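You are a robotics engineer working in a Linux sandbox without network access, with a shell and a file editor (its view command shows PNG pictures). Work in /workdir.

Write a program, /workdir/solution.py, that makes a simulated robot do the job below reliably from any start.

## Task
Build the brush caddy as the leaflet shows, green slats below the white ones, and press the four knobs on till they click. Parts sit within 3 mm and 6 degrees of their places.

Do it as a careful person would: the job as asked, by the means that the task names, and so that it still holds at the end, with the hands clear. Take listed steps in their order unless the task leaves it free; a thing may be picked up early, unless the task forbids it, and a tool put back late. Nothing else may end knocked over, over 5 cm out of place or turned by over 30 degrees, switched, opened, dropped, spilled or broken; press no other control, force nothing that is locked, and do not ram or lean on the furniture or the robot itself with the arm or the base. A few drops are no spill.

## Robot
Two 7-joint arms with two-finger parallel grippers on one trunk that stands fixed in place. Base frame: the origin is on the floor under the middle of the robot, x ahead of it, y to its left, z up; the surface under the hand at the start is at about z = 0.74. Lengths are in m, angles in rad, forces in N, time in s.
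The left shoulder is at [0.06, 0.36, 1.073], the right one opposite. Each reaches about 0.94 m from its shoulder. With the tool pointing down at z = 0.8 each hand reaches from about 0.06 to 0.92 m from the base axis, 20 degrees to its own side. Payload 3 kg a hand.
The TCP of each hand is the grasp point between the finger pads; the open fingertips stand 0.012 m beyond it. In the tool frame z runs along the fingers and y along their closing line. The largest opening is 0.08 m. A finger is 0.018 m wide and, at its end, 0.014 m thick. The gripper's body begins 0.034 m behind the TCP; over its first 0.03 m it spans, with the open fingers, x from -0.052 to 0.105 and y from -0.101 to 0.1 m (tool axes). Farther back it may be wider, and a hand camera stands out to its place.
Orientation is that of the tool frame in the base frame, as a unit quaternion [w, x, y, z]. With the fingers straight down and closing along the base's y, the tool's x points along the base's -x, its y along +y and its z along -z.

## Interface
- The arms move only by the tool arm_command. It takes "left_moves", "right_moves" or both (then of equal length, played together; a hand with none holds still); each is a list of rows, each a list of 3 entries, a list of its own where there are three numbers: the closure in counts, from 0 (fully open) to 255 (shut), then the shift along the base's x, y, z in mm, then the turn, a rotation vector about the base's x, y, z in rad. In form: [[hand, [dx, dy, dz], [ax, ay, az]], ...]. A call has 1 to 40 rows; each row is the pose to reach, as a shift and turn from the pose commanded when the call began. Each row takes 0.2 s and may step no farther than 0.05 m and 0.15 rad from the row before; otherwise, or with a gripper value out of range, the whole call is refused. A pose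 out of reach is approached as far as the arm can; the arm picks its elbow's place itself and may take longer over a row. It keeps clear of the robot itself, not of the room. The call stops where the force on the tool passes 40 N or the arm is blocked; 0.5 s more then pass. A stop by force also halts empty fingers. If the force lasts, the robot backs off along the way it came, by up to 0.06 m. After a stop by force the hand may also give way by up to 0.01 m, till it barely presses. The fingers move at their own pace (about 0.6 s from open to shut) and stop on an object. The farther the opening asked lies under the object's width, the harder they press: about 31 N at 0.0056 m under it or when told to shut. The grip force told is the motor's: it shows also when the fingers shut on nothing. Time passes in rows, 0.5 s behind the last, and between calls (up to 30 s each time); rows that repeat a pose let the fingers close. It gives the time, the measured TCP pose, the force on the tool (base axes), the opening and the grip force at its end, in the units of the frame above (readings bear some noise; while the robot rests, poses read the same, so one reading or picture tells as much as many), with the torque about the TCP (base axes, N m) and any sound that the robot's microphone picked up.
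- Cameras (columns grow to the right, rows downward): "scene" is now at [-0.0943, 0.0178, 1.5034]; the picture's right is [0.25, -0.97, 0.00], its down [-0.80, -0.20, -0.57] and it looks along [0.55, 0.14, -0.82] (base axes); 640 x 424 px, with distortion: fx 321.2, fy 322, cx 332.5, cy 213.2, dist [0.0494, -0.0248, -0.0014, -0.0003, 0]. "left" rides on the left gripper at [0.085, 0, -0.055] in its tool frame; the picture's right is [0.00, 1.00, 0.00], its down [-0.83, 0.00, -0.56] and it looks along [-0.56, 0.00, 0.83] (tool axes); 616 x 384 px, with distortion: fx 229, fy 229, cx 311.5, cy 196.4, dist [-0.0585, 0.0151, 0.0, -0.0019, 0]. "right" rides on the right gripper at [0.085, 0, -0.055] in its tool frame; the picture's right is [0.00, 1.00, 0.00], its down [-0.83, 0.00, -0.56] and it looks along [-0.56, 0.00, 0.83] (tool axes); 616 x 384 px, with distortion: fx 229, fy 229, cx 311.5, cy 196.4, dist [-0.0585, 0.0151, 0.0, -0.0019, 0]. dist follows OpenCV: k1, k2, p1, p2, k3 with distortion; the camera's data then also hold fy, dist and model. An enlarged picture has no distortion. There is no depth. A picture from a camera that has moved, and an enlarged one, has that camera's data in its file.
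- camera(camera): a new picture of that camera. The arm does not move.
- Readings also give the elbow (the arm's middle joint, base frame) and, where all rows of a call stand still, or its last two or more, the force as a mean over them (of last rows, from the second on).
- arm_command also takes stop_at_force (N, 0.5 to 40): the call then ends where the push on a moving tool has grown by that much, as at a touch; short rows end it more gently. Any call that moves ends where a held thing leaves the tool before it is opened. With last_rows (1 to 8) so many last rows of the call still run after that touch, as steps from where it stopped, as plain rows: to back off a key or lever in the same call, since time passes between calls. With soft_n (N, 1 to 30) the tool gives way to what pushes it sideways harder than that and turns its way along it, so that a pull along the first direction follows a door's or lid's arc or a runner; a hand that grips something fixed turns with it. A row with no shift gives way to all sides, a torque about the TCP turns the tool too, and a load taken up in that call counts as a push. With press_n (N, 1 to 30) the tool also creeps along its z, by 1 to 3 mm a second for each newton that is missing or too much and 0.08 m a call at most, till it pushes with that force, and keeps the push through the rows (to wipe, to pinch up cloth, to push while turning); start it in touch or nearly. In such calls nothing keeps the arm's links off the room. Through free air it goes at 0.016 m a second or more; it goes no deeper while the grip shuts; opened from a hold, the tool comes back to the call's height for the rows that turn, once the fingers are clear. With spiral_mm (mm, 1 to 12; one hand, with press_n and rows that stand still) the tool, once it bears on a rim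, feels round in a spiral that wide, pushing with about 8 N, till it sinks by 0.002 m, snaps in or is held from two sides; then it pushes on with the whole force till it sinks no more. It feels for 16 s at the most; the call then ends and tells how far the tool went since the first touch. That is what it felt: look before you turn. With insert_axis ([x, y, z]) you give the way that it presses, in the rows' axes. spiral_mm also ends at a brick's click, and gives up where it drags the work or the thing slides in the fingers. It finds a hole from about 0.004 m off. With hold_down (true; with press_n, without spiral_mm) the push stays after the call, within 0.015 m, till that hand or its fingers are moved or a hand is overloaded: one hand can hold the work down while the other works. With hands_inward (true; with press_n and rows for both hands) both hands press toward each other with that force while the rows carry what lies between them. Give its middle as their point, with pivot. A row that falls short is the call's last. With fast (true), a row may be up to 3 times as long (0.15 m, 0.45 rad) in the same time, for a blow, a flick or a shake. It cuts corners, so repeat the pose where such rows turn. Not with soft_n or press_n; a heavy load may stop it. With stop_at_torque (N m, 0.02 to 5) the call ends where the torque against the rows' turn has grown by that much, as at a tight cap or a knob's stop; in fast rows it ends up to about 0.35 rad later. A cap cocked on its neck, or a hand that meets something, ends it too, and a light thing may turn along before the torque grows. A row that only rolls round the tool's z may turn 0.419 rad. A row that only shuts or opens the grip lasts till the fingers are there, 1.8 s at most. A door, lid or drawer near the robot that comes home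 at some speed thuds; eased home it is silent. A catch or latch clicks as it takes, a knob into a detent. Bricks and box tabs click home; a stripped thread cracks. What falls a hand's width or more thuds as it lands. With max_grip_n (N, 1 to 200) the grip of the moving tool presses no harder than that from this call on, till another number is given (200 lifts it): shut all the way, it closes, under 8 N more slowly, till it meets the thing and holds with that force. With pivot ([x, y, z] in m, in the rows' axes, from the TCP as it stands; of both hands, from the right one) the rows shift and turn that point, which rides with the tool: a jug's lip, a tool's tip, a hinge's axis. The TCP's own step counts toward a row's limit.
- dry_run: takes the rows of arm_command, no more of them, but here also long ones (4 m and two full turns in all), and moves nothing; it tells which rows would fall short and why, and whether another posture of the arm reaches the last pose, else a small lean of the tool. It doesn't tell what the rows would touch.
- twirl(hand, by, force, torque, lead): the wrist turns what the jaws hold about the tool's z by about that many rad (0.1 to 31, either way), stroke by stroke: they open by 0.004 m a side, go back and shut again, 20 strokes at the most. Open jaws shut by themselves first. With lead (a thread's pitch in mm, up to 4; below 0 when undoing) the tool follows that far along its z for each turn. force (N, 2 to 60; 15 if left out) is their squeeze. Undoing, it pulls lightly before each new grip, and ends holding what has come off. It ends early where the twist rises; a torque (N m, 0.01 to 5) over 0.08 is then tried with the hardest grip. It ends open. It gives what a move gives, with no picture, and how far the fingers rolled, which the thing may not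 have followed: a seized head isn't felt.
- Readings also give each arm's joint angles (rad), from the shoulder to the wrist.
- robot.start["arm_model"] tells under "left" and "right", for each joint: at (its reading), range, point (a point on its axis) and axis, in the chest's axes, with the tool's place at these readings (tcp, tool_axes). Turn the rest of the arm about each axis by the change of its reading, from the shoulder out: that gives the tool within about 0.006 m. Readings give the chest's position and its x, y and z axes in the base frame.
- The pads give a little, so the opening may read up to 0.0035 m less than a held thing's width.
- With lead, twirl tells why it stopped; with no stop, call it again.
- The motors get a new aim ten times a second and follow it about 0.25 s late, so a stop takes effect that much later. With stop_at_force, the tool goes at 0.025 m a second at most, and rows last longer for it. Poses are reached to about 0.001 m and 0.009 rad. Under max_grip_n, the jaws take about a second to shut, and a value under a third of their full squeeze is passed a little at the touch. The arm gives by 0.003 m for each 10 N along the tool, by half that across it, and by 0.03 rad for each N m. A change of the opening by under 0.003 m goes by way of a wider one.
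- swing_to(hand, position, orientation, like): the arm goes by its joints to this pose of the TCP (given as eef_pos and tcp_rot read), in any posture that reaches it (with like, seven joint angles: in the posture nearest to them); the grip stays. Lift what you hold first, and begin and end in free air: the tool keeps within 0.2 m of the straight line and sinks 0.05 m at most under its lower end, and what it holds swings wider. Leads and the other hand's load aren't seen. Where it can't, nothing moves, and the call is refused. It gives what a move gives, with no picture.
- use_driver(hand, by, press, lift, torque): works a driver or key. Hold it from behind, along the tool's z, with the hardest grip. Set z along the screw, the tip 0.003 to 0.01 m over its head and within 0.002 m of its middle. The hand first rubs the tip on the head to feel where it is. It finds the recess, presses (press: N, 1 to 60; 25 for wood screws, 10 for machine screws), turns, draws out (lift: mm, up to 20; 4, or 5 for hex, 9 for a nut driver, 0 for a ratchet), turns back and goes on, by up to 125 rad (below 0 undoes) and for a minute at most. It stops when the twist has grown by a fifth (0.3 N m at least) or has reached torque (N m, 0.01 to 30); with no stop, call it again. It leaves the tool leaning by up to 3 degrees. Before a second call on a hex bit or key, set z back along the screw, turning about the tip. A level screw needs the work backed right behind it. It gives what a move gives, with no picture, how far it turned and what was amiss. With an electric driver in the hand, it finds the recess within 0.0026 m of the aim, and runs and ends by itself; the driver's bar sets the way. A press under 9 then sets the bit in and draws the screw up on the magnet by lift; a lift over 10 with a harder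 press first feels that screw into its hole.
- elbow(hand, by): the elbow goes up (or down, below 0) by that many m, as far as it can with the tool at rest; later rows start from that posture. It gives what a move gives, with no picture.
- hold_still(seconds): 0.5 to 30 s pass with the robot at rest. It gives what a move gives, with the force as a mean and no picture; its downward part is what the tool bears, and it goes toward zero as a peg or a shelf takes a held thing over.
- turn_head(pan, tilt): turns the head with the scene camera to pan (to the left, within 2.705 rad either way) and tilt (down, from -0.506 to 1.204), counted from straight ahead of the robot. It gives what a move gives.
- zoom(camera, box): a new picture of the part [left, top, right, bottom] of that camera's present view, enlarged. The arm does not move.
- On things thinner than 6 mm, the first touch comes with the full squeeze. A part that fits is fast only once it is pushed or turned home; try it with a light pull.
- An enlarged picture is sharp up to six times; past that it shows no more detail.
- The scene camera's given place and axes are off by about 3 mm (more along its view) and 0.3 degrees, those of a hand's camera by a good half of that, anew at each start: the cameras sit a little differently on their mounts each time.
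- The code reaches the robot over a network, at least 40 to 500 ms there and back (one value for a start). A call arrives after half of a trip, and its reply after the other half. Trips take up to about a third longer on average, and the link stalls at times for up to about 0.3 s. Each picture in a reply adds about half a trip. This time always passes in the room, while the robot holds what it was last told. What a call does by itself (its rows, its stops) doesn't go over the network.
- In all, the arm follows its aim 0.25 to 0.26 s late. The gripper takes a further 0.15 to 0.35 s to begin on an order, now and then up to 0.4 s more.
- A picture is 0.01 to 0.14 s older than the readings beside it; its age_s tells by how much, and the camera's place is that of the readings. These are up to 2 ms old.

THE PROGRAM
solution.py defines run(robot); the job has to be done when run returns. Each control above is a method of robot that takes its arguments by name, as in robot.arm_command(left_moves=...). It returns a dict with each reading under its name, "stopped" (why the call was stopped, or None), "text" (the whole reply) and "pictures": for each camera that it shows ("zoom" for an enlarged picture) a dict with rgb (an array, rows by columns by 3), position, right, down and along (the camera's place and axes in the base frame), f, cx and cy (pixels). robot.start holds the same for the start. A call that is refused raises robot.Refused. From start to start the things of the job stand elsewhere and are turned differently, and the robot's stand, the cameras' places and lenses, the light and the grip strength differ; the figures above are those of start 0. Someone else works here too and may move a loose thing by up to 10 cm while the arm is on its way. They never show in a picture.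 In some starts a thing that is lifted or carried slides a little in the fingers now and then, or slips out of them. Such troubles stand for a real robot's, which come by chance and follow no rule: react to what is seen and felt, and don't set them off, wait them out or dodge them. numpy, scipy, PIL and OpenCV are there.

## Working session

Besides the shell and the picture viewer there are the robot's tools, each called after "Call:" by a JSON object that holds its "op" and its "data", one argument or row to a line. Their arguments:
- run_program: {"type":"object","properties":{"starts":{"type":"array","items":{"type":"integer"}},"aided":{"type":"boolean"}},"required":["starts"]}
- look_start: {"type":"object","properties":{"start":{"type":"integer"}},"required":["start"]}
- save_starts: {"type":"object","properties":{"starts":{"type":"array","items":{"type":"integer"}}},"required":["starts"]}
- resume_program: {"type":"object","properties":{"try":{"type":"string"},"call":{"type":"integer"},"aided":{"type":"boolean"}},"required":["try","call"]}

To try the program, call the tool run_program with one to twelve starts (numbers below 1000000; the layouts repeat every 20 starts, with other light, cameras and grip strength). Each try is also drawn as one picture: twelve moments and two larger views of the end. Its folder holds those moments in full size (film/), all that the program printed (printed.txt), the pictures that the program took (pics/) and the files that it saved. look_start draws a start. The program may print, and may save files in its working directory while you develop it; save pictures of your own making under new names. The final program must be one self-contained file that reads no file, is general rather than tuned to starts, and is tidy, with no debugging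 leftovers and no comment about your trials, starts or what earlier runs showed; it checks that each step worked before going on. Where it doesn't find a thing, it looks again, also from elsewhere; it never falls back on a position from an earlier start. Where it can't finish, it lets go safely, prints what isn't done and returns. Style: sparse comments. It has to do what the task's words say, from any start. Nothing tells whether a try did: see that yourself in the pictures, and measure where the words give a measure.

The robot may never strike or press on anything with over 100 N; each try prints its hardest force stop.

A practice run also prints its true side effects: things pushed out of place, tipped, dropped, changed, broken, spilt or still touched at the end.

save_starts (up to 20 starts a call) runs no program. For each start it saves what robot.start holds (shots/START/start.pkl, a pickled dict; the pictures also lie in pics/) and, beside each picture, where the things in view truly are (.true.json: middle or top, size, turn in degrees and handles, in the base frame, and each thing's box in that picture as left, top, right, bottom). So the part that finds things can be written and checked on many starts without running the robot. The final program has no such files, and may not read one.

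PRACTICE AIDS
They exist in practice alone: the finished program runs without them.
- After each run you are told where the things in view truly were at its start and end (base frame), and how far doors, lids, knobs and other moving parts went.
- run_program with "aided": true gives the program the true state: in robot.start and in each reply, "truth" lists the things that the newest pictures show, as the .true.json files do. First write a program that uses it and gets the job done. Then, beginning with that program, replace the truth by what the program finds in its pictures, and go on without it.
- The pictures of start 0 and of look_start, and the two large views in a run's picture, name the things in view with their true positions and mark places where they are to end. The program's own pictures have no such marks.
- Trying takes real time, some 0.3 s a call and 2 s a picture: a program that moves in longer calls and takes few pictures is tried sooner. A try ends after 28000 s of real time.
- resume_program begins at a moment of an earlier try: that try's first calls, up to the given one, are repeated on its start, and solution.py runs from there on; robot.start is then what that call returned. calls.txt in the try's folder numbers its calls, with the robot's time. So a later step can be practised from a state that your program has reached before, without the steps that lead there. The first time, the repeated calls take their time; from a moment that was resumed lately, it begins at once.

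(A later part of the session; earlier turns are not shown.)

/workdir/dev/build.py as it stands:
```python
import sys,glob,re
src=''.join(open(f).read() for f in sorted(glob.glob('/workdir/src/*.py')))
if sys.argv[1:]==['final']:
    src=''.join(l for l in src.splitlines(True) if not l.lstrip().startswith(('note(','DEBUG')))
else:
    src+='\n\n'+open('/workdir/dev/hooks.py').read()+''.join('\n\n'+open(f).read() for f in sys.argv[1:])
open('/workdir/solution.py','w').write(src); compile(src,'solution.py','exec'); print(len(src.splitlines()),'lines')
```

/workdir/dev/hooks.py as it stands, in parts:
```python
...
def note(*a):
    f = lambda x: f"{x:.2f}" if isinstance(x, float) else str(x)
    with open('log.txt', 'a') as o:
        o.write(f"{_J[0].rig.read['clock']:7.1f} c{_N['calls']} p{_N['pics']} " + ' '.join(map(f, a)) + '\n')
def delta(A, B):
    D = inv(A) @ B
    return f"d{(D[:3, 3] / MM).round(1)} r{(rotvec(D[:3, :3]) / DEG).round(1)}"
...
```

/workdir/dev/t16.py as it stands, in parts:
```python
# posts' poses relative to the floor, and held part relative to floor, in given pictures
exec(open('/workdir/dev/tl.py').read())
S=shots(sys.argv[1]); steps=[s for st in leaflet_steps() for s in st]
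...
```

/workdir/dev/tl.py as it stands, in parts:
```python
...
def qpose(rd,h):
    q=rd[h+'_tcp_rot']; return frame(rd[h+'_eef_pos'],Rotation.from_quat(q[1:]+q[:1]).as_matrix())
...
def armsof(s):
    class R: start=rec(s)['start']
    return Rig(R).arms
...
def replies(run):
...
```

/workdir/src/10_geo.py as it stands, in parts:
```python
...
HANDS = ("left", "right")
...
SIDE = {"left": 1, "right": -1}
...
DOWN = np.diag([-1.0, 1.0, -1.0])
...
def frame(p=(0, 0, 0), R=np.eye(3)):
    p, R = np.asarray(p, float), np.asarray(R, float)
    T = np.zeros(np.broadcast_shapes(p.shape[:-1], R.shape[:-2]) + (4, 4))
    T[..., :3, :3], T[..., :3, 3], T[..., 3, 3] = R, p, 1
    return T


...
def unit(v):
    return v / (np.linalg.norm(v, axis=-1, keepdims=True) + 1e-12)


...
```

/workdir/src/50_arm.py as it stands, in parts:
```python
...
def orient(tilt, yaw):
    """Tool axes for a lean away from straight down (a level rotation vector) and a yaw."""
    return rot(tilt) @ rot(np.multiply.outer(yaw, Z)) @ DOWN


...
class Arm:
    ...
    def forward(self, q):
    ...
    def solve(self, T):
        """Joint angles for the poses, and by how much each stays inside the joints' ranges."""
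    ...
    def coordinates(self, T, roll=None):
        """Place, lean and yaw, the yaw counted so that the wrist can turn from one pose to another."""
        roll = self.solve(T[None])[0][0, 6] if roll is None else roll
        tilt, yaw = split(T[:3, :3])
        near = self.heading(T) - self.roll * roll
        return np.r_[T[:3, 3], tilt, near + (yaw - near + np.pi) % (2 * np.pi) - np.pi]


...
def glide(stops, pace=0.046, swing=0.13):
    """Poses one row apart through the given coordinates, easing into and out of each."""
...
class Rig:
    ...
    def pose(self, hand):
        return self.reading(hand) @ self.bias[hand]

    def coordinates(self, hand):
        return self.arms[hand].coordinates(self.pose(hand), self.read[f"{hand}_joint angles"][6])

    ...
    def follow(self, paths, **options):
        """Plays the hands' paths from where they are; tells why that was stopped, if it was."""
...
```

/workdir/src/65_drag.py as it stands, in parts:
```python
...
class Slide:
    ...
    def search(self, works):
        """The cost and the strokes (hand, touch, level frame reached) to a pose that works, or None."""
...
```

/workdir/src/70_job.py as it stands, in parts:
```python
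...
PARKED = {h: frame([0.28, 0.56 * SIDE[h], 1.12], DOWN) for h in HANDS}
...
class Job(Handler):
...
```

```bash
cd /workdir; cat > /tmp/q.py <<'E'
exec(open('/workdir/dev/tl.py').read())
run,h,a,b=sys.argv[1],sys.argv[2],int(sys.argv[3]),int(sys.argv[4])
R=replies(run); arms=armsof(44)
last=None
for k,d in enumerate(R):
    if h+'_joint angles' not in d or not a<=k<=b: continue
    q=np.array(d[h+'_joint angles'])
    if last is not None and np.abs(q-last).max()<0.15: continue
    last=q
    T=qpose(d,h); e=arms[h].solve(T[None])[0][0]
    _,pts,_=arms[h].forward(q[None]); S,E,W=pts[0,1],pts[0,3],pts[0,5]
    u=unit(W-S); up=unit(Z-u*(u@Z)); sw=np.arctan2((E-S)@np.cross(u,up),(E-S)@up)
    print(d['head'][:34].ljust(34),T[:3,3],q,'sw%5.2f'%sw,'dq1 %.2f'%(q[0]-e[0]))
E
python3 /tmp/q.py 017_start84 right 0 275 | cut -c1-150; python3 - <<'E'
exec(open('/workdir/dev/tl.py').read())
a=armsof(44)['right']; print(a.range.T, a.points, a.axes, a.at)
E
```

```text
#1 arm_command {'left_moves': 5, ' [ 0.4  -0.44  1.12] [-0.29 -0.66  0.05  2.56  0.04  1.24 -0.26] sw-0.05 dq1 -0.06
2 arm_command {'left_moves': 13, ' [ 0.42 -0.14  1.09] [-0.05 -0.2   0.49  2.18  0.24  1.5   0.35] sw-0.11 dq1 -0.52
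6 arm_command {'left_moves': 8, 'r [ 0.67 -0.14  1.08] [ 0.02  0.67  0.46  1.09 -0.12  1.79  0.44] sw 0.30 dq1 -0.28
10 arm_command {'left_moves': 9, ' [ 0.68 -0.42  1.08] [-0.31  0.54  0.31  1.24 -0.17  1.77 -0.  ] sw 0.17 dq1 -0.22
14 arm_command {'left_moves': 8, ' [ 0.42 -0.42  1.09] [-0.46 -0.35  0.3   2.33  0.02  1.52 -0.21] sw-0.12 dq1 -0.32
18 arm_command {'left_moves': 12,  [ 0.28 -0.56  1.12] [-0.61 -0.85 -0.1   2.67 -0.08  1.32 -0.65] sw 0.12 dq1 0.12
34 arm_command {'right_moves': 15} [ 0.5  -0.04  1.07] [-0.26  0.22  0.8   1.88  0.28  1.37  0.98] sw 0.17 dq1 -0.73
37 arm_command {'right_moves': 12} [ 0.48 -0.03  0.9 ] [-0.11  0.33  0.77  2.23 -0.25  0.74  1.  ] sw 0.23 dq1 -0.76
40 arm_command {'right_moves': 23} [ 0.5  -0.03  0.9 ] [-0.49  0.58  1.16  2.19 -0.81  0.83 -1.4 ] sw 0.53 dq1 -1.14
41 arm_command {'right_moves': 4}  [ 0.5  -0.03  0.9 ] [-0.52  0.62  1.19  2.19 -0.89  0.85 -1.73] sw 0.57 dq1 -1.17
44 elbow {'hand': 'right', 'by': 0 [ 0.5  -0.03  0.9 ] [ 0.04  0.29  0.59  2.24 -0.36  0.63 -2.06] sw 0.16 dq1 -0.61
45 arm_command {'right_moves': 12} [ 0.48 -0.02  1.07] [ 0.06 -0.1   0.73  2.23 -0.54  0.93 -1.51] sw-0.07 dq1 -0.74
48 arm_command {'right_moves': 23} [ 0.28 -0.56  1.12] [-0.66 -0.85 -0.07  2.67 -0.05  1.32 -0.69] sw 0.08 dq1 0.08
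50 arm_command {'right_moves': 17} [ 0.64 -0.37  0.86] [-0.43  0.45  0.41  2.09 -0.29  0.66  0.64] sw 0.17 dq1 -0.41
53 arm_command {'right_moves': 23} [ 0.65 -0.37  0.86] [-0.87  0.64  0.88  2.04 -0.71  0.8  -1.89] sw 0.48 dq1 -0.85
54 arm_command {'right_moves': 4}  [ 0.65 -0.37  0.86] [-0.91  0.68  0.93  2.03 -0.76  0.82 -2.22] sw 0.53 dq1 -0.90
62 elbow {'hand': 'right', 'by': 0 [ 0.65 -0.37  0.85] [-0.38  0.48  0.37  2.08 -0.29  0.63 -2.52] sw 0.17 dq1 -0.37
63 arm_command {'right_moves': 27} [ 0.52 -0.18  0.95] [-0.06  0.02  0.44  2.38 -0.01  0.75  0.39] sw 0.01 dq1 -0.44
64 arm_command {'right_moves': 5}  [ 0.5  -0.14  0.95] [-0.01 -0.01  0.48  2.41  0.01  0.74  0.98] sw-0.00 dq1 -0.48
71 arm_command {'right_moves': 40, [ 0.5  -0.14  0.84] [ 0.05  0.28  0.39  2.43 -0.24  0.46  1.16] sw 0.11 dq1 -0.42
77 arm_command {'right_moves': 6}  [ 0.53 -0.23  0.86] [-0.16  0.29  0.39  2.27  0.01  0.83  0.47] sw 0.11 dq1 -0.38
85 arm_command {'right_moves': 12} [ 0.4  -0.08  0.95] [ 0.04 -0.11  0.59  2.49  0.38  0.89  0.88] sw-0.06 dq1 -0.60
109 arm_command {'right_moves': 39 [ 0.4  -0.08  0.83] [0.08 0.23 0.55 2.54 0.23 0.52 0.92] sw 0.12 dq1 -0.54
111 arm_command {'right_moves': 13 [ 0.4  -0.08  0.89] [0.06 0.05 0.58 2.53 0.32 0.7  0.87] sw 0.03 dq1 -0.58
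116 arm_command {'right_moves': 12 [ 0.42 -0.47  0.86] [-0.4  -0.    0.07  2.67  0.24  0.7   0.44] sw-0.00 dq1 -0.07
120 arm_command {'right_moves': 12 [ 0.42 -0.47  0.82] [-0.39  0.15  0.07  2.65  0.28  0.56  0.41] sw 0.01 dq1 -0.06
125 arm_command {'right_moves': 19 [0.59 0.02 0.95] [0.18 0.55 0.46 1.66 0.   1.1  1.1 ] sw 0.23 dq1 -0.37
132 arm_command {'right_moves': 40 [0.59 0.02 0.84] [ 0.23  0.72  0.4   1.7  -0.04  0.9   1.09] sw 0.26 dq1 -0.31
138 arm_command {'right_moves': 14 [ 0.26 -0.34  0.86] [-0.26  0.17  0.33  2.64 -0.01  1.39  0.06] sw 0.06 dq1 -0.35
141 arm_command {'right_moves': 17 [ 0.26 -0.34  0.79] [-0.24  0.4   0.29  2.59 -0.09  1.22  0.11] sw 0.12 dq1 -0.33
146 arm_command {'right_moves': 25 [0.34 0.1  0.89] [ 0.22  0.34  0.59  2.34  1.44  0.82 -1.69] sw 0.19 dq1 -0.53
158 arm_command {'right_moves': 20 [ 0.28 -0.56  1.12] [-0.74 -0.85  0.01  2.68  0.01  1.32 -0.74] sw-0.01 dq1 -0.01
175 arm_command {'right_moves': 25 [0.45 0.22 0.9 ] [-1.69 -1.06  2.37  1.07  0.48  1.53 -0.62] sw-0.66 dq1 -2.72
178 arm_command {'right_moves': 31 [0.45 0.23 0.78] [-1.72 -1.25  2.41  1.03  0.56  1.4  -0.61] sw-0.69 dq1 -2.75
182 arm_command {'right_moves': 23 [0.45 0.23 0.89] [-1.67 -1.09  2.32  1.05  0.53  1.55 -0.63] sw-0.71 dq1 -2.71
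183 elbow {'hand': 'right', 'by':  [0.45 0.23 0.89] [-1.92 -0.94  2.8   1.08  0.13  1.47 -0.47] sw-0.28 dq1 -2.95
184 arm_command {'right_moves': 9} [ 0.44 -0.01  0.91] [-1.47 -0.5   2.2   2.04  0.3   1.17 -0.51] sw-0.40 dq1 -2.26
191 arm_command {'right_moves': 37 [ 0.44 -0.01  0.79] [-1.6  -0.76  2.37  2.04  0.52  0.96 -0.62] sw-0.51 dq1 -2.39
196 elbow {'hand': 'right', 'by':  [ 0.44 -0.01  0.83] [-1.88 -0.52  2.65  2.07  0.18  0.95 -0.4 ] sw-0.24 dq1 -2.67
197 arm_command {'right_moves': 18 [0.36 0.24 0.82] [-1.55 -1.03  2.48  1.3   0.46  1.34 -0.52] sw-0.56 dq1 -2.70
205 elbow {'hand': 'right', 'by':  [0.36 0.24 0.81] [-1.67 -0.98  2.67  1.31  0.3   1.28 -0.43] sw-0.39 dq1 -2.82
206 arm_command {'right_moves': 15 [ 0.54 -0.07  0.91] [-1.69 -0.65  2.18  1.88  0.37  1.2  -0.74] sw-0.53 dq1 -2.30
213 arm_command {'right_moves': 37 [ 0.54 -0.07  0.79] [-1.8  -0.88  2.33  1.88  0.54  1.02 -0.79] sw-0.60 dq1 -2.41
218 elbow {'hand': 'right', 'by':  [ 0.54 -0.07  0.82] [-2.09 -0.62  2.65  1.92  0.15  0.99 -0.56] sw-0.28 dq1 -2.70
219 arm_command {'right_moves': 19 [ 0.49 -0.35  0.8 ] [-2.15 -0.56  2.33  2.34  0.13  0.83 -0.76] sw-0.40 dq1 -2.32
227 elbow {'hand': 'right', 'by':  [ 0.49 -0.35  0.79] [-2.68 -0.45  2.82  2.33 -0.25  0.82 -0.48] sw-0.14 dq1 -2.85
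228 arm_command {'right_moves': 17 [ 0.28 -0.56  1.12] [-2.61  1.4   2.36  2.58 -0.79  1.79  0.13] sw 1.42 dq1 -1.88
231 arm_command {'left_moves': 12, [ 0.41 -0.14  1.09] [-1.68  0.33  2.23  2.21 -0.04  1.46  0.63] sw 0.30 dq1 -2.15
235 arm_command {'left_moves': 8,  [ 0.68 -0.14  1.09] [-2.35 -0.81  2.25  1.02  0.62  1.93  0.07] sw-0.64 dq1 -2.65
239 arm_command {'left_moves': 9,  [ 0.68 -0.42  1.09] [-2.57 -0.74  2.12  1.24  0.47  1.84 -0.38] sw-0.66 dq1 -2.49
243 arm_command {'left_moves': 8,  [ 0.42 -0.42  1.09] [-2.17  0.63  2.19  2.32 -0.42  1.63  0.28] sw 0.61 dq1 -2.02
247 arm_command {'left_moves': 12, [ 0.28 -0.56  1.12] [-2.61  1.4   2.35  2.58 -0.8   1.8   0.14] sw 1.42 dq1 -1.88
248 elbow {'hand': 'right', 'by':  [ 0.28 -0.56  1.12] [-2.85  1.19  2.43  2.62 -0.65  1.6  -0.04] sw 1.08 dq1 -2.12
249 arm_command {'right_moves': 28 [ 0.44 -0.39  0.8 ] [-1.47  0.63  1.18  2.85  0.47 -0.18  1.42] sw 0.61 dq1 -1.36
252 arm_command {'right_moves': 12 [ 0.45 -0.39  0.76] [-1.31  0.8   0.98  2.77  0.44 -0.31  1.35] sw 0.72 dq1 -1.19
257 elbow {'hand': 'right', 'by':  [ 0.45 -0.39  0.79] [-1.34  0.63  0.93  2.84 -0.06 -0.23  1.83] sw 0.55 dq1 -1.23
258 arm_command {'right_moves': 24 [0.35 0.1  0.89] [-0.48  1.02  1.27  2.43  0.07  0.21  0.87] sw 0.96 dq1 -1.25
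270 elbow {'hand': 'right', 'by':  [0.36 0.08 0.91] [0.04 0.3  0.74 2.34 1.27 0.76 0.08] sw 0.20 dq1 -0.68
[[-2.86 -1.73 -2.86  0.1  -2.86 -0.58 -3.65]
 [ 2.86  1.73  2.86  3.04  2.86  3.12  2.08]] [[ 0.06 -0.36  1.07]
 [ 0.06 -0.36  1.07]
 [-0.06 -0.35  1.37]
 [ 0.02 -0.35  1.4 ]
 [ 0.36 -0.38  1.2 ]
 [ 0.36 -0.38  1.2 ]
 [ 0.45 -0.39  1.09]] [[ 0.    0.    1.  ]
 [ 0.13  0.99  0.  ]
 [-0.37  0.05  0.93]
 [ 0.08  1.   -0.02]
 [ 0.74 -0.07 -0.67]
 [ 0.1   1.    0.  ]
 [-0.    0.   -1.  ]] [-0.13 -0.38  0.05  2.69  0.03  0.84 -0.1 ]
```

```bash
cd /workdir; sed -n 170,178p runs/017_start84/calls.txt | cut -c1-400; grep -A22 '^#176 ' runs/017_start84/replies.txt | cut -c1-250
```

```text
170 360.1 s arm_command
171 361.4 s hold_still
172 361.7 s zoom
173 368.6 s arm_command
174 369.9 s hold_still
175 376.1 s arm_command
176 377.5 s hold_still
177 377.8 s zoom
178 385.0 s arm_command
#176 hold_still {'seconds': 0.5}
clock: 377.5
left_eef_pos: [0.2786, 0.5605, 1.1207]
left_tcp_rot: [0.001, -0.001, 1.0, 0.0]
left_wrist_force: [-0.4, 0.2, -0.5]
left_mean force: [0.1, 0.02, -0.24]
left_torque: [0.01, 0.03, 0.03]
left_grip_width: 0.0367
left_gripper_force: 0.0
left_joint angles: [-0.25, -0.927, -0.386, 2.662, -0.311, 1.377, -0.426]
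left_elbow: [-0.1487, 0.3386, 1.3244]
right_eef_pos: [0.4504, 0.2233, 0.8957]
right_tcp_rot: [-0.133, -0.638, 0.749, -0.116]
right_wrist_force: [0.1, 0.4, -0.5]
right_mean force: [-0.31, -0.24, -0.14]
right_torque: [-0.02, 0.0, -0.02]
right_grip_width: 0.019
right_gripper_force: 0.1
right_joint angles: [-1.689, -1.063, 2.365, 1.07, 0.482, 1.532, -0.625]
right_elbow: [0.1517, -0.0635, 1.1745]
chest position: [0.0, 0.0001, 1.073]
chest axes: [[1.0, 0.0, 0.0], [0.0, 1.0, 0.0], [0.0, 0.0, 1.0]]
head pan, tilt: [-0.157, 0.976]
```

View /workdir/runs/017_start80/film.png

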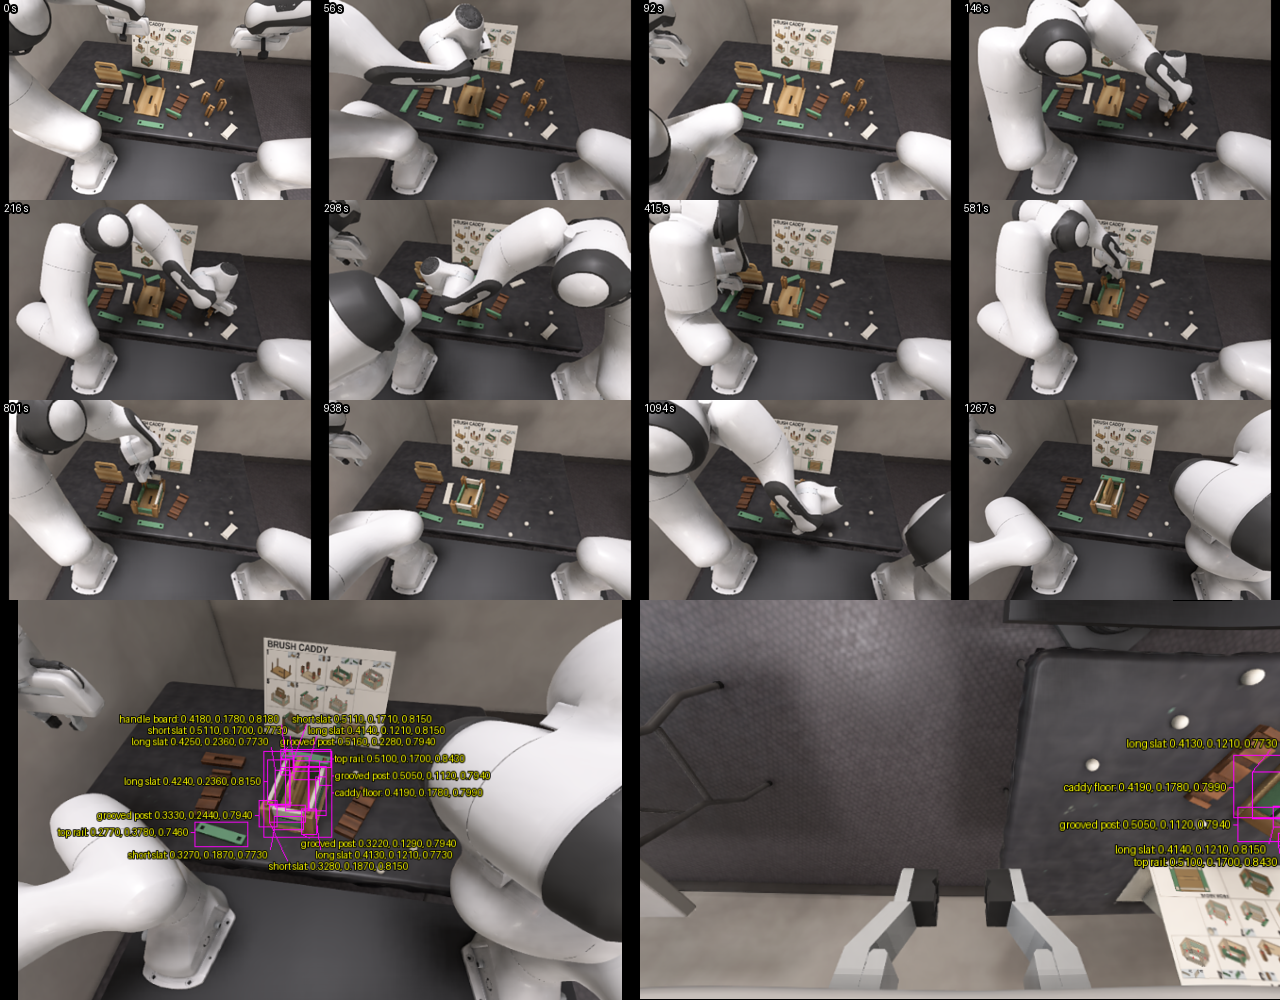

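```bash
cd /workdir; cat > dev/x_swing.py <<'E'
def run(robot):
    job = Job(robot); rig = job.rig; rng = np.random.default_rng(int(abs(rig.read['left_eef_pos'][0]) * 1e4))
    LOG = []
    real = rig.call
    def call(control, **kw):
        before = {k: v for k, v in rig.read.items() if k not in ('pictures',)}
        try:
            s = real(control, **kw)
        except robot.Refused as e:
            note('REFUSED', control, e); LOG.append((control, kw, before, None)); return 'refused'
        LOG.append((control, kw, before, {k: v for k, v in rig.read.items() if k not in ('pictures',)}))
        return s
    rig.call = call
    def go(h, T):
        return rig.follow({h: glide(np.array([rig.coordinates(h), job.arms[h].coordinates(T)]))})
    def swing(h, T):
        q = job.arms[h].solve(T[None])[0][0]; t = rig.read['clock']; q0 = np.array(rig.read[h + '_joint angles'])
        x, y, z, w = Rotation.from_matrix(T[:3, :3]).as_quat()
        s = rig.call('swing_to', hand=h, position=T[:3, 3].tolist(), orientation=[w, x, y, z], like=q.tolist())
        note('swing', h, s, 'dt', rig.read['clock'] - t, 'from', q0, 'like', q, 'got', np.array(rig.read[h + '_joint angles']), delta(T, rig.pose(h)))
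    for h in HANDS:
        go(h, frame([*rig.pose(h)[:2, 3], 1.12], DOWN)); go(h, PARKED[h])
    for h in HANDS:
        for k in range(24):
            while True:
                T = frame([rng.uniform(0.25, 0.55), SIDE[h] * rng.uniform(-0.2, 0.55), rng.uniform(0.99, 1.12)], orient(np.r_[rng.normal(0, 0.3, 2), 0], rng.uniform(-3, 3)))
                if k % 4 == 3: T = PARKED[h]
                fine = glide(np.array([rig.coordinates(h), job.arms[h].coordinates(T)]), 0.02, 0.08)
                if job.arms[h].solve(fine)[1].min() > 0.1 or k % 4 == 3: break
            s = go(h, T)
            e = job.arms[h].solve(T[None])[0][0]; dq = np.abs(e - rig.read[h + '_joint angles']).max()
            note('go', h, s, T[:3, 3], dq)
            if k % 4 == 3 and (dq > 0.5 or k % 8 == 7):
                swing(h, PARKED[h])
            if k % 8 == 7:
                swing(h, frame([0.45, -0.1 * SIDE[h], 1.12], orient(np.zeros(3), -0.9 * SIDE[h]))); swing(h, PARKED[h])
    pickle.dump((LOG, {k: v for k, v in robot.start.items() if k != 'pictures'}), open('moves.pkl', 'wb'))
E
python3 dev/build.py dev/x_swing.py
```

```text
1947 lines
```

Call:
{"op": "run_program", "data": {
  "starts": [64,74]
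}}

```text
start 64: the program ran to its end; ended at 255 s after 76 calls; force stops 0; side effects: none; picture: runs/018_start64/film.png
truly, at the start (base frame, m): caddy floor middle [0.492, -0.029, 0.799], turned -120.0 degrees; grooved post middle [0.531, -0.234, 0.782], turned -15.0 degrees; grooved post middle [0.263, -0.335, 0.782], turned -86.0 degrees; grooved post middle [0.646, -0.368, 0.782], turned -115.0 degrees; grooved post middle [0.419, -0.465, 0.782], turned 124.0 degrees; long slat middle [0.357, 0.251, 0.765], turned -99.0 degrees; long slat middle [0.448, 0.237, 0.765], turned -99.0 degrees; long slat middle [0.222, 0.099, 0.746], turned 88.0 degrees; long slat middle [0.28, 0.248, 0.746], turned -80.0 degrees; short slat middle [0.467, -0.371, 0.746], turned -132.0 degrees; short slat middle [0.632, -0.452, 0.746], turned 164.0 degrees; short slat middle [0.604, -0.27, 0.746], turned 137.0 degrees; short slat middle [0.246, -0.07, 0.746], turned -92.0 degrees; handle board middle [0.567, 0.216, 0.821], turned -95.0 degrees; top rail middle [0.336, -0.067, 0.746], turned -179.0 degrees; top rail middle [0.284, -0.126, 0.746], turned -3.0 degrees
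truly, at the end (base frame, m): caddy floor middle [0.492, -0.029, 0.799], turned -120.0 degrees; grooved post middle [0.531, -0.234, 0.782], turned -15.0 degrees; grooved post middle [0.263, -0.335, 0.782], turned -86.0 degrees; grooved post middle [0.646, -0.368, 0.782], turned -115.0 degrees; grooved post middle [0.419, -0.465, 0.782], turned 124.0 degrees; long slat middle [0.357, 0.251, 0.765], turned -99.0 degrees; long slat middle [0.448, 0.237, 0.765], turned -99.0 degrees; long slat middle [0.222, 0.099, 0.746], turned 88.0 degrees; long slat middle [0.28, 0.248, 0.746], turned -80.0 degrees; short slat middle [0.467, -0.371, 0.746], turned -132.0 degrees; short slat middle [0.632, -0.452, 0.746], turned 164.0 degrees; short slat middle [0.604, -0.27, 0.746], turned 137.0 degrees; short slat middle [0.246, -0.07, 0.746], turned -92.0 degrees; handle board middle [0.567, 0.216, 0.821], turned -95.0 degrees; top rail middle [0.336, -0.067, 0.746], turned -179.0 degrees; top rail middle [0.284, -0.126, 0.746], turned -3.0 degrees

start 74: the program ran to its end; ended at 250 s after 80 calls; force stops 0; side effects: none; picture: runs/018_start74/film.png
truly, at the start (base frame, m): caddy floor middle [0.573, 0.06, 0.799], turned -117.0 degrees; grooved post middle [0.417, 0.011, 0.782], turned -178.0 degrees; grooved post middle [0.727, -0.412, 0.782], turned -103.0 degrees; grooved post middle [0.588, -0.311, 0.782], turned -43.0 degrees; grooved post middle [0.35, -0.241, 0.782], turned -179.0 degrees; long slat middle [0.407, 0.293, 0.765], turned -90.0 degrees; long slat middle [0.499, 0.294, 0.765], turned -90.0 degrees; long slat middle [0.545, 0.294, 0.765], turned -90.0 degrees; long slat middle [0.326, 0.191, 0.746], turned 100.0 degrees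; short slat middle [0.399, -0.139, 0.765], turned -96.0 degrees; short slat middle [0.45, -0.249, 0.746], turned -16.0 degrees; short slat middle [0.73, -0.294, 0.746], turned -67.0 degrees; short slat middle [0.338, -0.354, 0.746], turned 135.0 degrees; handle board middle [0.686, 0.305, 0.821], turned -84.0 degrees; top rail middle [0.268, 0.236, 0.746], turned 179.0 degrees; top rail middle [0.318, 0.013, 0.746], turned -11.0 degrees
truly, at the end (base frame, m): caddy floor middle [0.573, 0.06, 0.799], turned -117.0 degrees; grooved post middle [0.417, 0.011, 0.782], turned -178.0 degrees; grooved post middle [0.727, -0.412, 0.782], turned -103.0 degrees; grooved post middle [0.588, -0.311, 0.782], turned -43.0 degrees; grooved post middle [0.35, -0.241, 0.782], turned -179.0 degrees; long slat middle [0.407, 0.293, 0.765], turned -90.0 degrees; long slat middle [0.499, 0.294, 0.765], turned -90.0 degrees; long slat middle [0.545, 0.294, 0.765], turned -90.0 degrees; long slat middle [0.326, 0.191, 0.746], turned 100.0 degrees; short slat middle [0.399, -0.139, 0.765], turned -96.0 degrees; short slat middle [0.45, -0.249, 0.746], turned -16.0 degrees; short slat middle [0.73, -0.294, 0.746], turned -67.0 degrees; short slat middle [0.338, -0.354, 0.746], turned 135.0 degrees; handle board middle [0.686, 0.305, 0.821], turned -84.0 degrees; top rail middle [0.268, 0.236, 0.746], turned 179.0 degrees; top rail middle [0.318, 0.013, 0.746], turned -11.0 degrees
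```

```bash
cd /workdir; cat runs/018_start*/log.txt | grep -E "swing|REFUSED|CRASH" | sed -E 's/ +/ /g' | cut -c1-260; cat runs/018_start*/log.txt | grep " go " | awk '{printf "%s ", $NF}'; grep -m1 -A6 swing_to runs/018_start64/replies.txt | cut -c1-300
```

```text
 39.5 c13 p0 swing left None dt 1.40 from [-0.39 -0.89 -0.27 2.68 -0.22 1.35 -0.52] like [-0.74 -0.85 -0. 2.67 0. 1.32 -0.74] got [-0.71 -0.85 -0.02 2.67 -0.02 1.32 -0.72] d[ 0.1 -0.4 -0.1] r[-0.1 0.1 0. ]
 42.9 c14 p0 swing left None dt 3.40 from [-0.71 -0.85 -0.02 2.67 -0.02 1.32 -0.72] like [ 0.87 0.14 0. 1.77 0. 1.24 -0.03] got [ 0.84 0.14 0.03 1.76 -0. 1.24 -0.03] d[-0.2 -0.2 -0.5] r[0.3 0. 0. ]
 46.3 c15 p0 swing left None dt 3.40 from [ 0.84 0.14 0.03 1.76 -0. 1.24 -0.03] like [-0.74 -0.85 -0. 2.67 0. 1.32 -0.74] got [-0.72 -0.85 -0.02 2.68 -0.01 1.32 -0.72] d[ 0.7 -0.2 0.5] r[ 0.1 -0.2 -0.3]
 84.0 c25 p0 swing left None dt 1.00 from [-0.83 -0.85 0.07 2.68 0.06 1.31 -0.8 ] like [-0.74 -0.85 -0. 2.67 0. 1.32 -0.74] got [-0.72 -0.85 -0.01 2.68 -0.01 1.32 -0.73] d[-0.2 -0.1 -0.2] r[-0.1 0. 0.1]
 87.5 c26 p0 swing left None dt 3.50 from [-0.72 -0.85 -0.01 2.68 -0.01 1.32 -0.73] like [ 0.87 0.14 0. 1.77 0. 1.24 -0.03] got [ 0.85 0.14 0.02 1.76 -0.01 1.24 -0.03] d[-0.4 -0.7 -0.2] r[-0.2 0.2 0.1]
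 90.8 c27 p0 swing left None dt 3.30 from [ 0.85 0.14 0.02 1.76 -0.01 1.24 -0.03] like [-0.74 -0.85 -0. 2.67 0. 1.32 -0.74] got [-0.72 -0.85 -0.02 2.68 -0.01 1.32 -0.72] d[ 0.2 -0.5 0.5] r[ 0.2 -0.1 -0.2]
 122.4 c37 p0 swing left None dt 1.00 from [-0.59 -0.85 -0.12 2.67 -0.09 1.33 -0.65] like [-0.74 -0.85 -0. 2.67 0. 1.32 -0.74] got [-0.72 -0.85 -0.02 2.67 -0.01 1.32 -0.72] d[ 0.1 -0.3 0.2] r[ 0.2 0. -0.1]
 126.0 c38 p0 swing left None dt 3.60 from [-0.72 -0.85 -0.02 2.67 -0.01 1.32 -0.72] like [ 0.87 0.14 0. 1.77 0. 1.24 -0.03] got [ 0.83 0.14 0.04 1.76 -0.01 1.24 -0.03] d[ 0.3 -0.3 -0.3] r[ 0. 0.1 -0.1]
 129.4 c39 p0 swing left None dt 3.40 from [ 0.83 0.14 0.04 1.76 -0.01 1.24 -0.03] like [-0.74 -0.85 -0. 2.67 0. 1.32 -0.74] got [-0.72 -0.85 -0.02 2.67 -0.01 1.32 -0.73] d[0.1 0.1 0.1] r[0.2 0.2 0.2]
 164.8 c49 p0 swing right None dt 1.00 from [-0.57 -0.86 -0.13 2.67 -0.1 1.33 -0.63] like [-0.74 -0.85 0. 2.68 -0. 1.32 -0.74] got [-0.7 -0.85 -0.02 2.68 -0.02 1.32 -0.72] d[0. 0.1 0.1] r[ 0.2 0.2 -0.2]
 168.3 c50 p0 swing right None dt 3.50 from [-0.7 -0.85 -0.02 2.68 -0.02 1.32 -0.72] like [ 0.87 0.14 -0. 1.77 -0. 1.24 -0.03] got [ 0.87 0.14 -0. 1.76 0. 1.24 -0.03] d[-0.4 0.1 -0.3] r[0. 0. 0.1]
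 171.7 c51 p0 swing right None dt 3.40 from [ 0.87 0.14 -0. 1.76 0. 1.24 -0.03] like [-0.74 -0.85 0. 2.68 -0. 1.32 -0.74] got [-0.72 -0.85 -0.02 2.68 -0.01 1.32 -0.73] d[ 0.5 -0.6 -0.1] r[ 0. -0.1 -0.1]
 208.4 c62 p0 swing right None dt 0.90 from [-0.71 -0.85 -0.02 2.67 -0.01 1.33 -0.72] like [-0.74 -0.85 0. 2.68 -0. 1.32 -0.74] got [-0.71 -0.85 -0.02 2.68 -0.02 1.31 -0.73] d[-0.2 -0.5 0.2] r[ 0.2 -0.1 -0.2]
 211.8 c63 p0 swing right None dt 3.40 from [-0.71 -0.85 -0.02 2.68 -0.02 1.31 -0.73] like [ 0.87 0.14 -0. 1.77 -0. 1.24 -0.03] got [ 0.87 0.14 0. 1.76 -0. 1.24 -0.03] d[ 0.1 0.1 -0.1] r[0.2 0.1 0.1]
 215.2 c64 p0 swing right None dt 3.40 from [ 0.87 0.14 0. 1.76 -0. 1.24 -0.03] like [-0.74 -0.85 0. 2.68 -0. 1.32 -0.74] got [-0.72 -0.85 -0.02 2.67 -0.01 1.32 -0.73] d[ 0.2 0.2 -0.3] r[-0.3 0. -0.2]
 248.3 c74 p0 swing right None dt 1.30 from [-0.45 -0.88 -0.22 2.67 -0.18 1.34 -0.56] like [-0.74 -0.85 0. 2.68 -0. 1.32 -0.74] got [-0.72 -0.85 -0.01 2.67 -0.01 1.32 -0.73] d[-0.4 0.1 0.2] r[ 0.1 0.3 -0.2]
 251.7 c75 p0 swing right None dt 3.40 from [-0.72 -0.85 -0.01 2.67 -0.01 1.32 -0.73] like [ 0.87 0.14 -0. 1.77 -0. 1.24 -0.03] got [ 0.84 0.14 0.03 1.76 -0.01 1.24 -0.02] d[-0.3 0.5 -0.3] r[0.1 0.2 0.1]
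 255.1 c76 p0 swing right None dt 3.40 from [ 0.84 0.14 0.03 1.76 -0.01 1.24 -0.02] like [-0.74 -0.85 0. 2.68 -0. 1.32 -0.74] got [-0.72 -0.85 -0.02 2.68 -0.01 1.32 -0.73] d[ 0.2 0.4 -0.2] r[-0.1 -0.2 -0.1]
 29.1 c11 p0 swing left None dt 2.10 from [ 0.08 -1.07 -0.61 2.64 -0.52 1.49 -0.2 ] like [-0.74 -0.85 -0. 2.68 0. 1.32 -0.74] got [-0.72 -0.85 -0.02 2.68 -0.01 1.32 -0.72] d[0.2 0.4 0.1] r[-0.1 -0.1 -0.1]
 40.1 c16 p0 swing left None dt 1.00 from [-0.66 -0.86 -0.07 2.68 -0.06 1.31 -0.69] like [-0.74 -0.85 -0. 2.68 0. 1.32 -0.74] got [-0.72 -0.85 -0.02 2.67 -0.01 1.32 -0.73] d[0.2 0.2 0.1] r[ 0.2 -0.1 0.1]
 43.5 c17 p0 swing left None dt 3.40 from [-0.72 -0.85 -0.02 2.67 -0.01 1.32 -0.73] like [ 0.87 0.14 0. 1.77 0. 1.24 -0.03] got [ 0.85 0.14 0.01 1.76 -0. 1.24 -0.03] d[-0.7 -0.6 -0.1] r[-0.1 0. -0.1]
 46.9 c18 p0 swing left None dt 3.40 from [ 0.85 0.14 0.01 1.76 -0. 1.24 -0.03] like [-0.74 -0.85 -0. 2.68 0. 1.32 -0.74] got [-0.72 -0.85 -0.01 2.68 -0.01 1.31 -0.73] d[ 0. -0.2 -0.2] r[-0.2 -0.1 0.1]
 74.0 c27 p0 swing left None dt 1.10 from [-0.55 -0.87 -0.15 2.68 -0.12 1.32 -0.62] like [-0.74 -0.85 -0. 2.68 0. 1.32 -0.74] got [-0.72 -0.85 -0.02 2.67 -0.01 1.32 -0.73] d[0.3 0.5 0. ] r[0. 0. 0.1]
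 77.3 c28 p0 swing left None dt 3.30 from [-0.72 -0.85 -0.02 2.67 -0.01 1.32 -0.73] like [ 0.87 0.14 0. 1.77 0. 1.24 -0.03] got [ 0.84 0.14 0.02 1.76 -0. 1.24 -0.03] d[-0.3 -0.3 0.5] r[-0.1 0.2 -0.1]
 80.7 c29 p0 swing left None dt 3.40 from [ 0.84 0.14 0.02 1.76 -0. 1.24 -0.03] like [-0.74 -0.85 -0. 2.68 0. 1.32 -0.74] got [-0.72 -0.85 -0.02 2.68 -0.01 1.32 -0.73] d[ 0. 0.1 -0.1] r[ 0. -0.1 -0.1]
 119.0 c41 p0 swing left None dt 1.40 from [-1.07 -0.89 0.27 2.67 0.21 1.35 -0.95] like [-0.74 -0.85 -0. 2.68 0. 1.32 -0.74] got [-0.72 -0.85 -0.01 2.67 -0.01 1.32 -0.73] d[-0.6 0.3 0.1] r[-0.1 0.1 0.1]
 122.5 c42 p0 swing left None dt 3.50 from [-0.72 -0.85 -0.01 2.67 -0.01 1.32 -0.73] like [ 0.87 0.14 0. 1.77 0. 1.24 -0.03] got [ 0.86 0.14 0.01 1.77 -0. 1.23 -0.03] d[ 0.1 -0.6 -0.3] r[-0. -0.1 -0.1]
 125.8 c43 p0 swing left None dt 3.30 from [ 0.86 0.14 0.01 1.77 -0. 1.23 -0.03] like [-0.74 -0.85 -0. 2.68 0. 1.32 -0.74] got [-0.72 -0.85 -0.02 2.67 -0.01 1.32 -0.73] d[ 0.3 -0.1 -0.4] r[ 0.1 -0.1 0.3]
 145.2 c48 p0 swing right None dt 2.00 from [ 0.03 -1.04 -0.58 2.65 -0.49 1.47 -0.23] like [-0.74 -0.85 -0. 2.68 0. 1.32 -0.74] got [-0.72 -0.85 -0.02 2.67 -0.01 1.32 -0.73] d[-0.2 -0.1 -0.1] r[-0.3 -0.2 -0.2]
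 166.7 c54 p0 swing right None dt 1.60 from [-0.26 -0.92 -0.38 2.66 -0.3 1.37 -0.43] like [-0.74 -0.85 -0. 2.68 0. 1.32 -0.74] got [-0.72 -0.85 -0.01 2.68 -0.01 1.31 -0.73] d[-0.1 0.4 0.2] r[ 0.2 0. -0.2]
 170.0 c55 p0 swing right None dt 3.30 from [-0.72 -0.85 -0.01 2.68 -0.01 1.31 -0.73] like [ 0.87 0.14 0. 1.77 0. 1.24 -0.03] got [ 0.88 0.14 -0.01 1.76 0. 1.24 -0.03] d[-0. 0.3 -0.4] r[0.2 0.2 0.1]
 173.3 c56 p0 swing right None dt 3.30 from [ 0.88 0.14 -0.01 1.76 0. 1.24 -0.03] like [-0.74 -0.85 -0. 2.68 0. 1.32 -0.74] got [-0.72 -0.85 -0.02 2.68 -0.01 1.32 -0.73] d[ 0. 0.1 -0.5] r[-0.1 -0.3 0.1]
 200.7 c65 p0 swing right None dt 0.90 from [-0.65 -0.85 -0.07 2.67 -0.06 1.32 -0.68] like [-0.74 -0.85 -0. 2.68 0. 1.32 -0.74] got [-0.72 -0.85 -0.02 2.67 -0.02 1.32 -0.73] d[ 0.4 -0.1 -0.1] r[ 0.1 0.2 -0.2]
 204.0 c66 p0 swing right None dt 3.30 from [-0.72 -0.85 -0.02 2.67 -0.02 1.32 -0.73] like [ 0.87 0.14 0. 1.77 0. 1.24 -0.03] got [ 0.84 0.14 0.03 1.76 -0.01 1.24 -0.03] d[-0.4 0.2 0.8] r[0.1 0. 0. ]
 207.4 c67 p0 swing right None dt 3.40 from [ 0.84 0.14 0.03 1.76 -0.01 1.24 -0.03] like [-0.74 -0.85 -0. 2.68 0. 1.32 -0.74] got [-0.72 -0.85 -0.02 2.67 -0.01 1.32 -0.73] d[ 0.3 -0.3 -0.2] r[-0.2 -0.3 0. ]
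 228.3 c73 p0 swing right None dt 2.00 from [-0.02 -1.02 -0.55 2.65 -0.46 1.45 -0.27] like [-0.74 -0.85 -0. 2.68 0. 1.32 -0.74] got [-0.72 -0.85 -0.01 2.68 -0.01 1.31 -0.73] d[-0.3 0.2 0.5] r[ 0.3 -0.1 -0.1]
 243.4 c78 p0 swing right None dt 0.90 from [-0.81 -0.84 0.06 2.67 0.05 1.32 -0.79] like [-0.74 -0.85 -0. 2.68 0. 1.32 -0.74] got [-0.72 -0.85 -0.01 2.67 -0.01 1.32 -0.73] d[ 0. -0.1 -0.2] r[-0.1 0.1 0. ]
 246.8 c79 p0 swing right None dt 3.40 from [-0.72 -0.85 -0.01 2.67 -0.01 1.32 -0.73] like [ 0.87 0.14 0. 1.77 0. 1.24 -0.03] got [ 0.84 0.14 0.04 1.76 -0.01 1.24 -0.02] d[ 0.3 0.2 -0.1] r[0.2 0.2 0.1]
 250.2 c80 p0 swing right None dt 3.40 from [ 0.84 0.14 0.04 1.76 -0.01 1.24 -0.02] like [-0.74 -0.85 -0. 2.68 0. 1.32 -0.74] got [-0.72 -0.85 -0.02 2.68 -0.01 1.32 -0.73] d[ 0. -0.2 0.2] r[-0.2 -0.3 0.2]
0.22 0.34 0.42 0.23 0.80 1.15 2.50 0.35 1.87 2.24 1.01 0.09 0.01 0.73 1.10 0.09 0.63 0.99 0.58 0.09 0.62 0.39 0.25 0.14 0.35 0.14 0.63 0.32 0.18 0.20 0.44 0.17 0.00 0.12 0.05 0.04 0.23 0.22 0.15 0.02 0.04 0.44 0.33 0.21 0.45 0.64 0.16 0.28 0.31 0.63 0.43 0.82 0.51 0.63 0.19 0.08 0.17 0.31 0.47 0.35 0.44 0.94 0.51 0.19 0.08 0.99 0.45 0.27 1.35 2.47 1.34 0.33 0.09 0.29 0.57 0.77 0.01 0.01 0.80 0.48 0.12 0.75 1.45 0.04 0.38 0.24 0.07 0.09 1.38 0.43 0.08 0.72 0.44 0.67 0.83 0.08 #13 swing_to {'hand': 'left', 'position': [0.28, 0.56, 1.12], 'orientation': [0.0, 0.0, 1.0, 0.0], 'like': [-0.7379735386303085, -0.8500963562804855, -3.2258876444803638e-06, 2.6747728741007677, 3.256398898481404e-05, 1.3170446741960093, -0.7379270090195438]}
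clock: 39.5
left_eef_pos: [0.2799, 0.5596, 1.1201]
left_tcp_rot: [-0.001, 0.0, 1.0, 0.001]
left_wrist_force: [0.0, 0.7, 0.5]
left_torque: [0.02, 0.04, -0.04]
left_grip_width: 0.0801
```

```bash
cd /workdir
for s in 80 84 88 89 94 98; do echo "== $s"; awk '/ ON /{on=$0; sub(/.*array\(/,"",on); printf "\n%s %s:", $1, on} / down /{printf " %s/%s", $5,$7}' runs/017_start$s/log.txt | grep -E ": " | tr -s ' '; done
```

```text
== 80
110.8 [ 92., -58., 54.])): 11.04/3.00 2.63/3.00
171.9 [-92., -58., 54.])): 2.88/3.00
220.1 [92., 58., 54.])): 2.98/3.00
270.0 [-92., 58., 54.])): 3.29/3.00
354.4 [ 0., -58., 33.])): 78.01/0.00 78.91/0.00 81.29/0.00 80.77/0.00 0.01/0.00
451.6 [ 0., 58., 33.])): 80.81/10.00 82.69/10.00 9.85/10.00
511.0 [92., 0., 33.])): 19.11/19.00
616.0 [-92., 0., 33.])): 82.89/42.00 84.29/42.00 42.68/42.00
722.0 [ 0., -58., 75.])): 0.28/0.00
790.7 [92., 0., 75.])): 1.00/0.00
853.0 [-92., 0., 75.])): 42.15/0.00 42.42/0.00 40.97/0.00 41.14/0.00 43.99/0.00 43.61/0.00 42.70/0.00 41.77/0.00 44.00/0.00 2.13/0.00
1010.2 [ 0., 58., 75.])): -0.29/0.00
1041.5 [0., 0., 0.])): 2.63/0.00
1094.2 [ 92., 0., 103.])): 9.13/0.00 -0.08/0.00
== 84
137.9 [-92., -58., 54.])): 2.68/3.00
184.8 [-92., 58., 54.])): 93.84/3.00 93.65/3.00 93.88/3.00 3.49/3.00
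255.6 [ 92., -58., 54.])): 3.67/3.00
333.5 [92., 58., 54.])): 2.79/3.00
393.7 [ 0., 58., 33.])): -1.11/0.00
437.6 [ 0., -58., 33.])): -1.21/0.00
== 88
121.7 [92., 58., 54.])): 3.26/3.00
167.4 [ 92., -58., 54.])): 3.29/3.00
211.1 [-92., -58., 54.])): -0.12/0.00
313.4 [-92., 58., 54.])): -0.39/0.00
376.5 [ 0., 58., 33.])): -1.49/0.00
456.8 [ 0., -58., 33.])): 80.54/10.00 77.90/10.00 78.91/10.00 79.20/10.00 80.13/10.00 80.14/10.00 81.24/10.00 9.77/10.00
605.6 [92., 0., 33.])): 83.10/32.00 83.07/32.00
756.6 [92., 0., 33.])): 52.19/52.00
824.2 [-92., 0., 33.])): 83.57/19.00 83.25/19.00 18.96/19.00
934.8 [ 0., -58., 75.])): 0.01/0.00
1014.2 [ 0., 58., 75.])): 0.43/0.00
== 89
170.4 [92., 58., 54.])): 2.95/3.00
225.6 [ 92., -58., 54.])): -0.27/0.00
287.3 [-92., -58., 54.])): 3.34/3.00
406.9 [-92., 58., 54.])): 93.76/3.00 94.65/3.00 95.84/3.00 95.01/3.00 95.60/3.00 95.83/3.00 94.84/3.00 3.16/3.00
520.6 [ 0., -58., 33.])): 3.09/3.00
598.3 [ 0., 58., 33.])): 3.02/3.00
== 94
130.2 [-92., -58., 54.])): -0.75/0.00
177.8 [ 92., -58., 54.])): -0.39/0.00
235.4 [-92., 58., 54.])): 2.81/3.00
280.4 [92., 58., 54.])): 94.17/3.00 23.96/3.00 3.35/3.00
342.0 [ 0., 58., 33.])): 1.22/0.00
379.6 [ 0., -58., 33.])): -0.82/0.00
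424.0 [-92., 0., 33.])): 82.42/14.00 82.10/14.00 14.08/14.00
530.1 [92., 0., 33.])): 80.24/14.00 80.15/14.00 14.36/14.00
593.6 [ 0., -58., 75.])): 0.16/0.00
678.7 [ 0., 58., 75.])): -0.92/0.00
757.4 [-92., 0., 75.])): 41.85/0.00 43.25/0.00 1.27/0.00
== 98
129.7 [ 92., -58., 54.])): -0.60/0.00
186.8 [-92., -58., 54.])): 3.29/3.00
239.0 [-92., 58., 54.])): 3.15/3.00
319.0 [92., 58., 54.])): 3.07/3.00
369.0 [ 0., -58., 33.])): -1.43/0.00
422.0 [ 0., 58., 33.])): 77.71/0.00 77.01/0.00 81.36/0.00 79.81/0.00 0.02/0.00
```

```bash
cd /workdir; for s in 88 89 94; do grep -B2 "not where it was" runs/017_start$s/log.txt | grep -E "spot|PLAN" | cut -c1-150; done; python3 - <<'E'
import re
for s in (80,84,88,89,94,98):
    v=[(float(m[2]),float(m[3]),m[1]) for l in open(f'/workdir/runs/017_start{s}/log.txt') if (m:=re.search(r'spot (.*?) (\d\.\d+) (\d\.\d+)',l))]
    print(s,len(v),sorted(v,key=lambda x:x[1])[:8])
E
```

```text
  879.6 c462 p113   spot white long slat 0.86 0.51 d[ 0.3 -0.3  0. ] r[ 0.  -0.   0.4]
  884.2 c465 p114   spot white long slat 0.90 0.31 d[-0.  -0.1  0. ] r[ 0.  0. -0.]
  633.6 c314 p80   spot green short slat 0.17 0.12 d[ 0.2  0.3 -0. ] r[0.  0.  0.2]
  677.9 c339 p89   spot green short slat 0.29 0.28 d[-0.8  2.  -0. ] r[-0.   0.   2.3]
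  723.7 c363 p98   spot green short slat 0.15 0.10 d[-0.2 -0.4 -0. ] r[0.  0.  0.8]
  772.6 c388 p107   spot green short slat 0.13 0.08 d[ 1.   0.2 -0. ] r[ 0.  -0.   0.7]
  814.0 c414 p98   spot white short slat 0.77 0.72 d[-2.   0.  -0.3] r[ 0.  -0.1 -0. ]
  818.5 c417 p99   spot white short slat 0.85 0.23 d[-0.2  0.  -0. ] r[-0.   0.1 -0. ]
  858.6 c441 p108   spot white short slat 0.77 0.67 d[-0.8  0.   0.1] r[-0.  0.  0.]
  863.1 c444 p109   spot white short slat 0.65 0.32 d[ 0.2  0.  -0.1] r[ 0.  -0.1  0. ]
  903.0 c468 p118   spot white short slat 0.80 0.83 d[-2.3  0.  -0.3] r[ 0.  0. -0.]
  907.5 c471 p119   spot white short slat 0.65 0.30 d[-1.5  0.   0.1] r[ 0.  -0.8 -0. ]
  948.1 c495 p128   spot white short slat 0.75 0.74 d[0.5 0.  0.1] r[-0.  -0.1  0. ]
  952.6 c498 p129   spot white short slat 0.63 0.32 d[ 0.8  0.  -0.2] r[ 0. -0.  0.]
80 34 [(0.93, 0.63, 'white long slat'), (0.73, 0.65, 'white short slat'), (0.78, 0.72, 'white short slat'), (0.91, 0.73, 'white long slat'), (0.78, 0.77, 'handle board'), (0.93, 0.8, 'green long slat'), (0.85, 0.8, 'green long slat'), (0.7, 0.8, 'white long slat')]
84 18 [(0.89, 0.83, 'green short slat'), (0.77, 0.83, 'green short slat'), (0.88, 0.84, 'green short slat'), (0.91, 0.86, 'green short slat'), (0.89, 0.87, 'post'), (0.95, 0.94, 'post'), (0.97, 0.94, 'post'), (0.97, 0.94, 'post')]
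88 33 [(0.9, 0.31, 'white long slat'), (0.86, 0.51, 'white long slat'), (0.88, 0.58, 'white long slat'), (0.95, 0.59, 'white long slat'), (0.76, 0.62, 'white short slat'), (0.84, 0.77, 'green long slat'), (0.91, 0.79, 'green short slat'), (0.83, 0.81, 'green short slat')]
89 22 [(0.13, 0.08, 'green short slat'), (0.15, 0.1, 'green short slat'), (0.17, 0.12, 'green short slat'), (0.29, 0.28, 'green short slat'), (0.98, 0.37, 'knob'), (0.74, 0.7, 'green long slat'), (0.82, 0.78, 'post'), (0.73, 0.79, 'green long slat')]
94 38 [(0.85, 0.23, 'white short slat'), (0.65, 0.3, 'white short slat'), (0.65, 0.32, 'white short slat'), (0.63, 0.32, 'white short slat'), (0.9, 0.58, 'white long slat'), (0.97, 0.63, 'white long slat'), (0.65, 0.67, 'white short slat'), (0.77, 0.67, 'white short slat')]
98 31 [(0.99, 0.64, 'post'), (0.9, 0.8, 'green short slat'), (0.89, 0.83, 'green short slat'), (0.93, 0.84, 'green short slat'), (0.91, 0.85, 'green short slat'), (0.9, 0.85, 'green short slat'), (0.89, 0.85, 'green short slat'), (0.91, 0.85, 'green short slat')]
```

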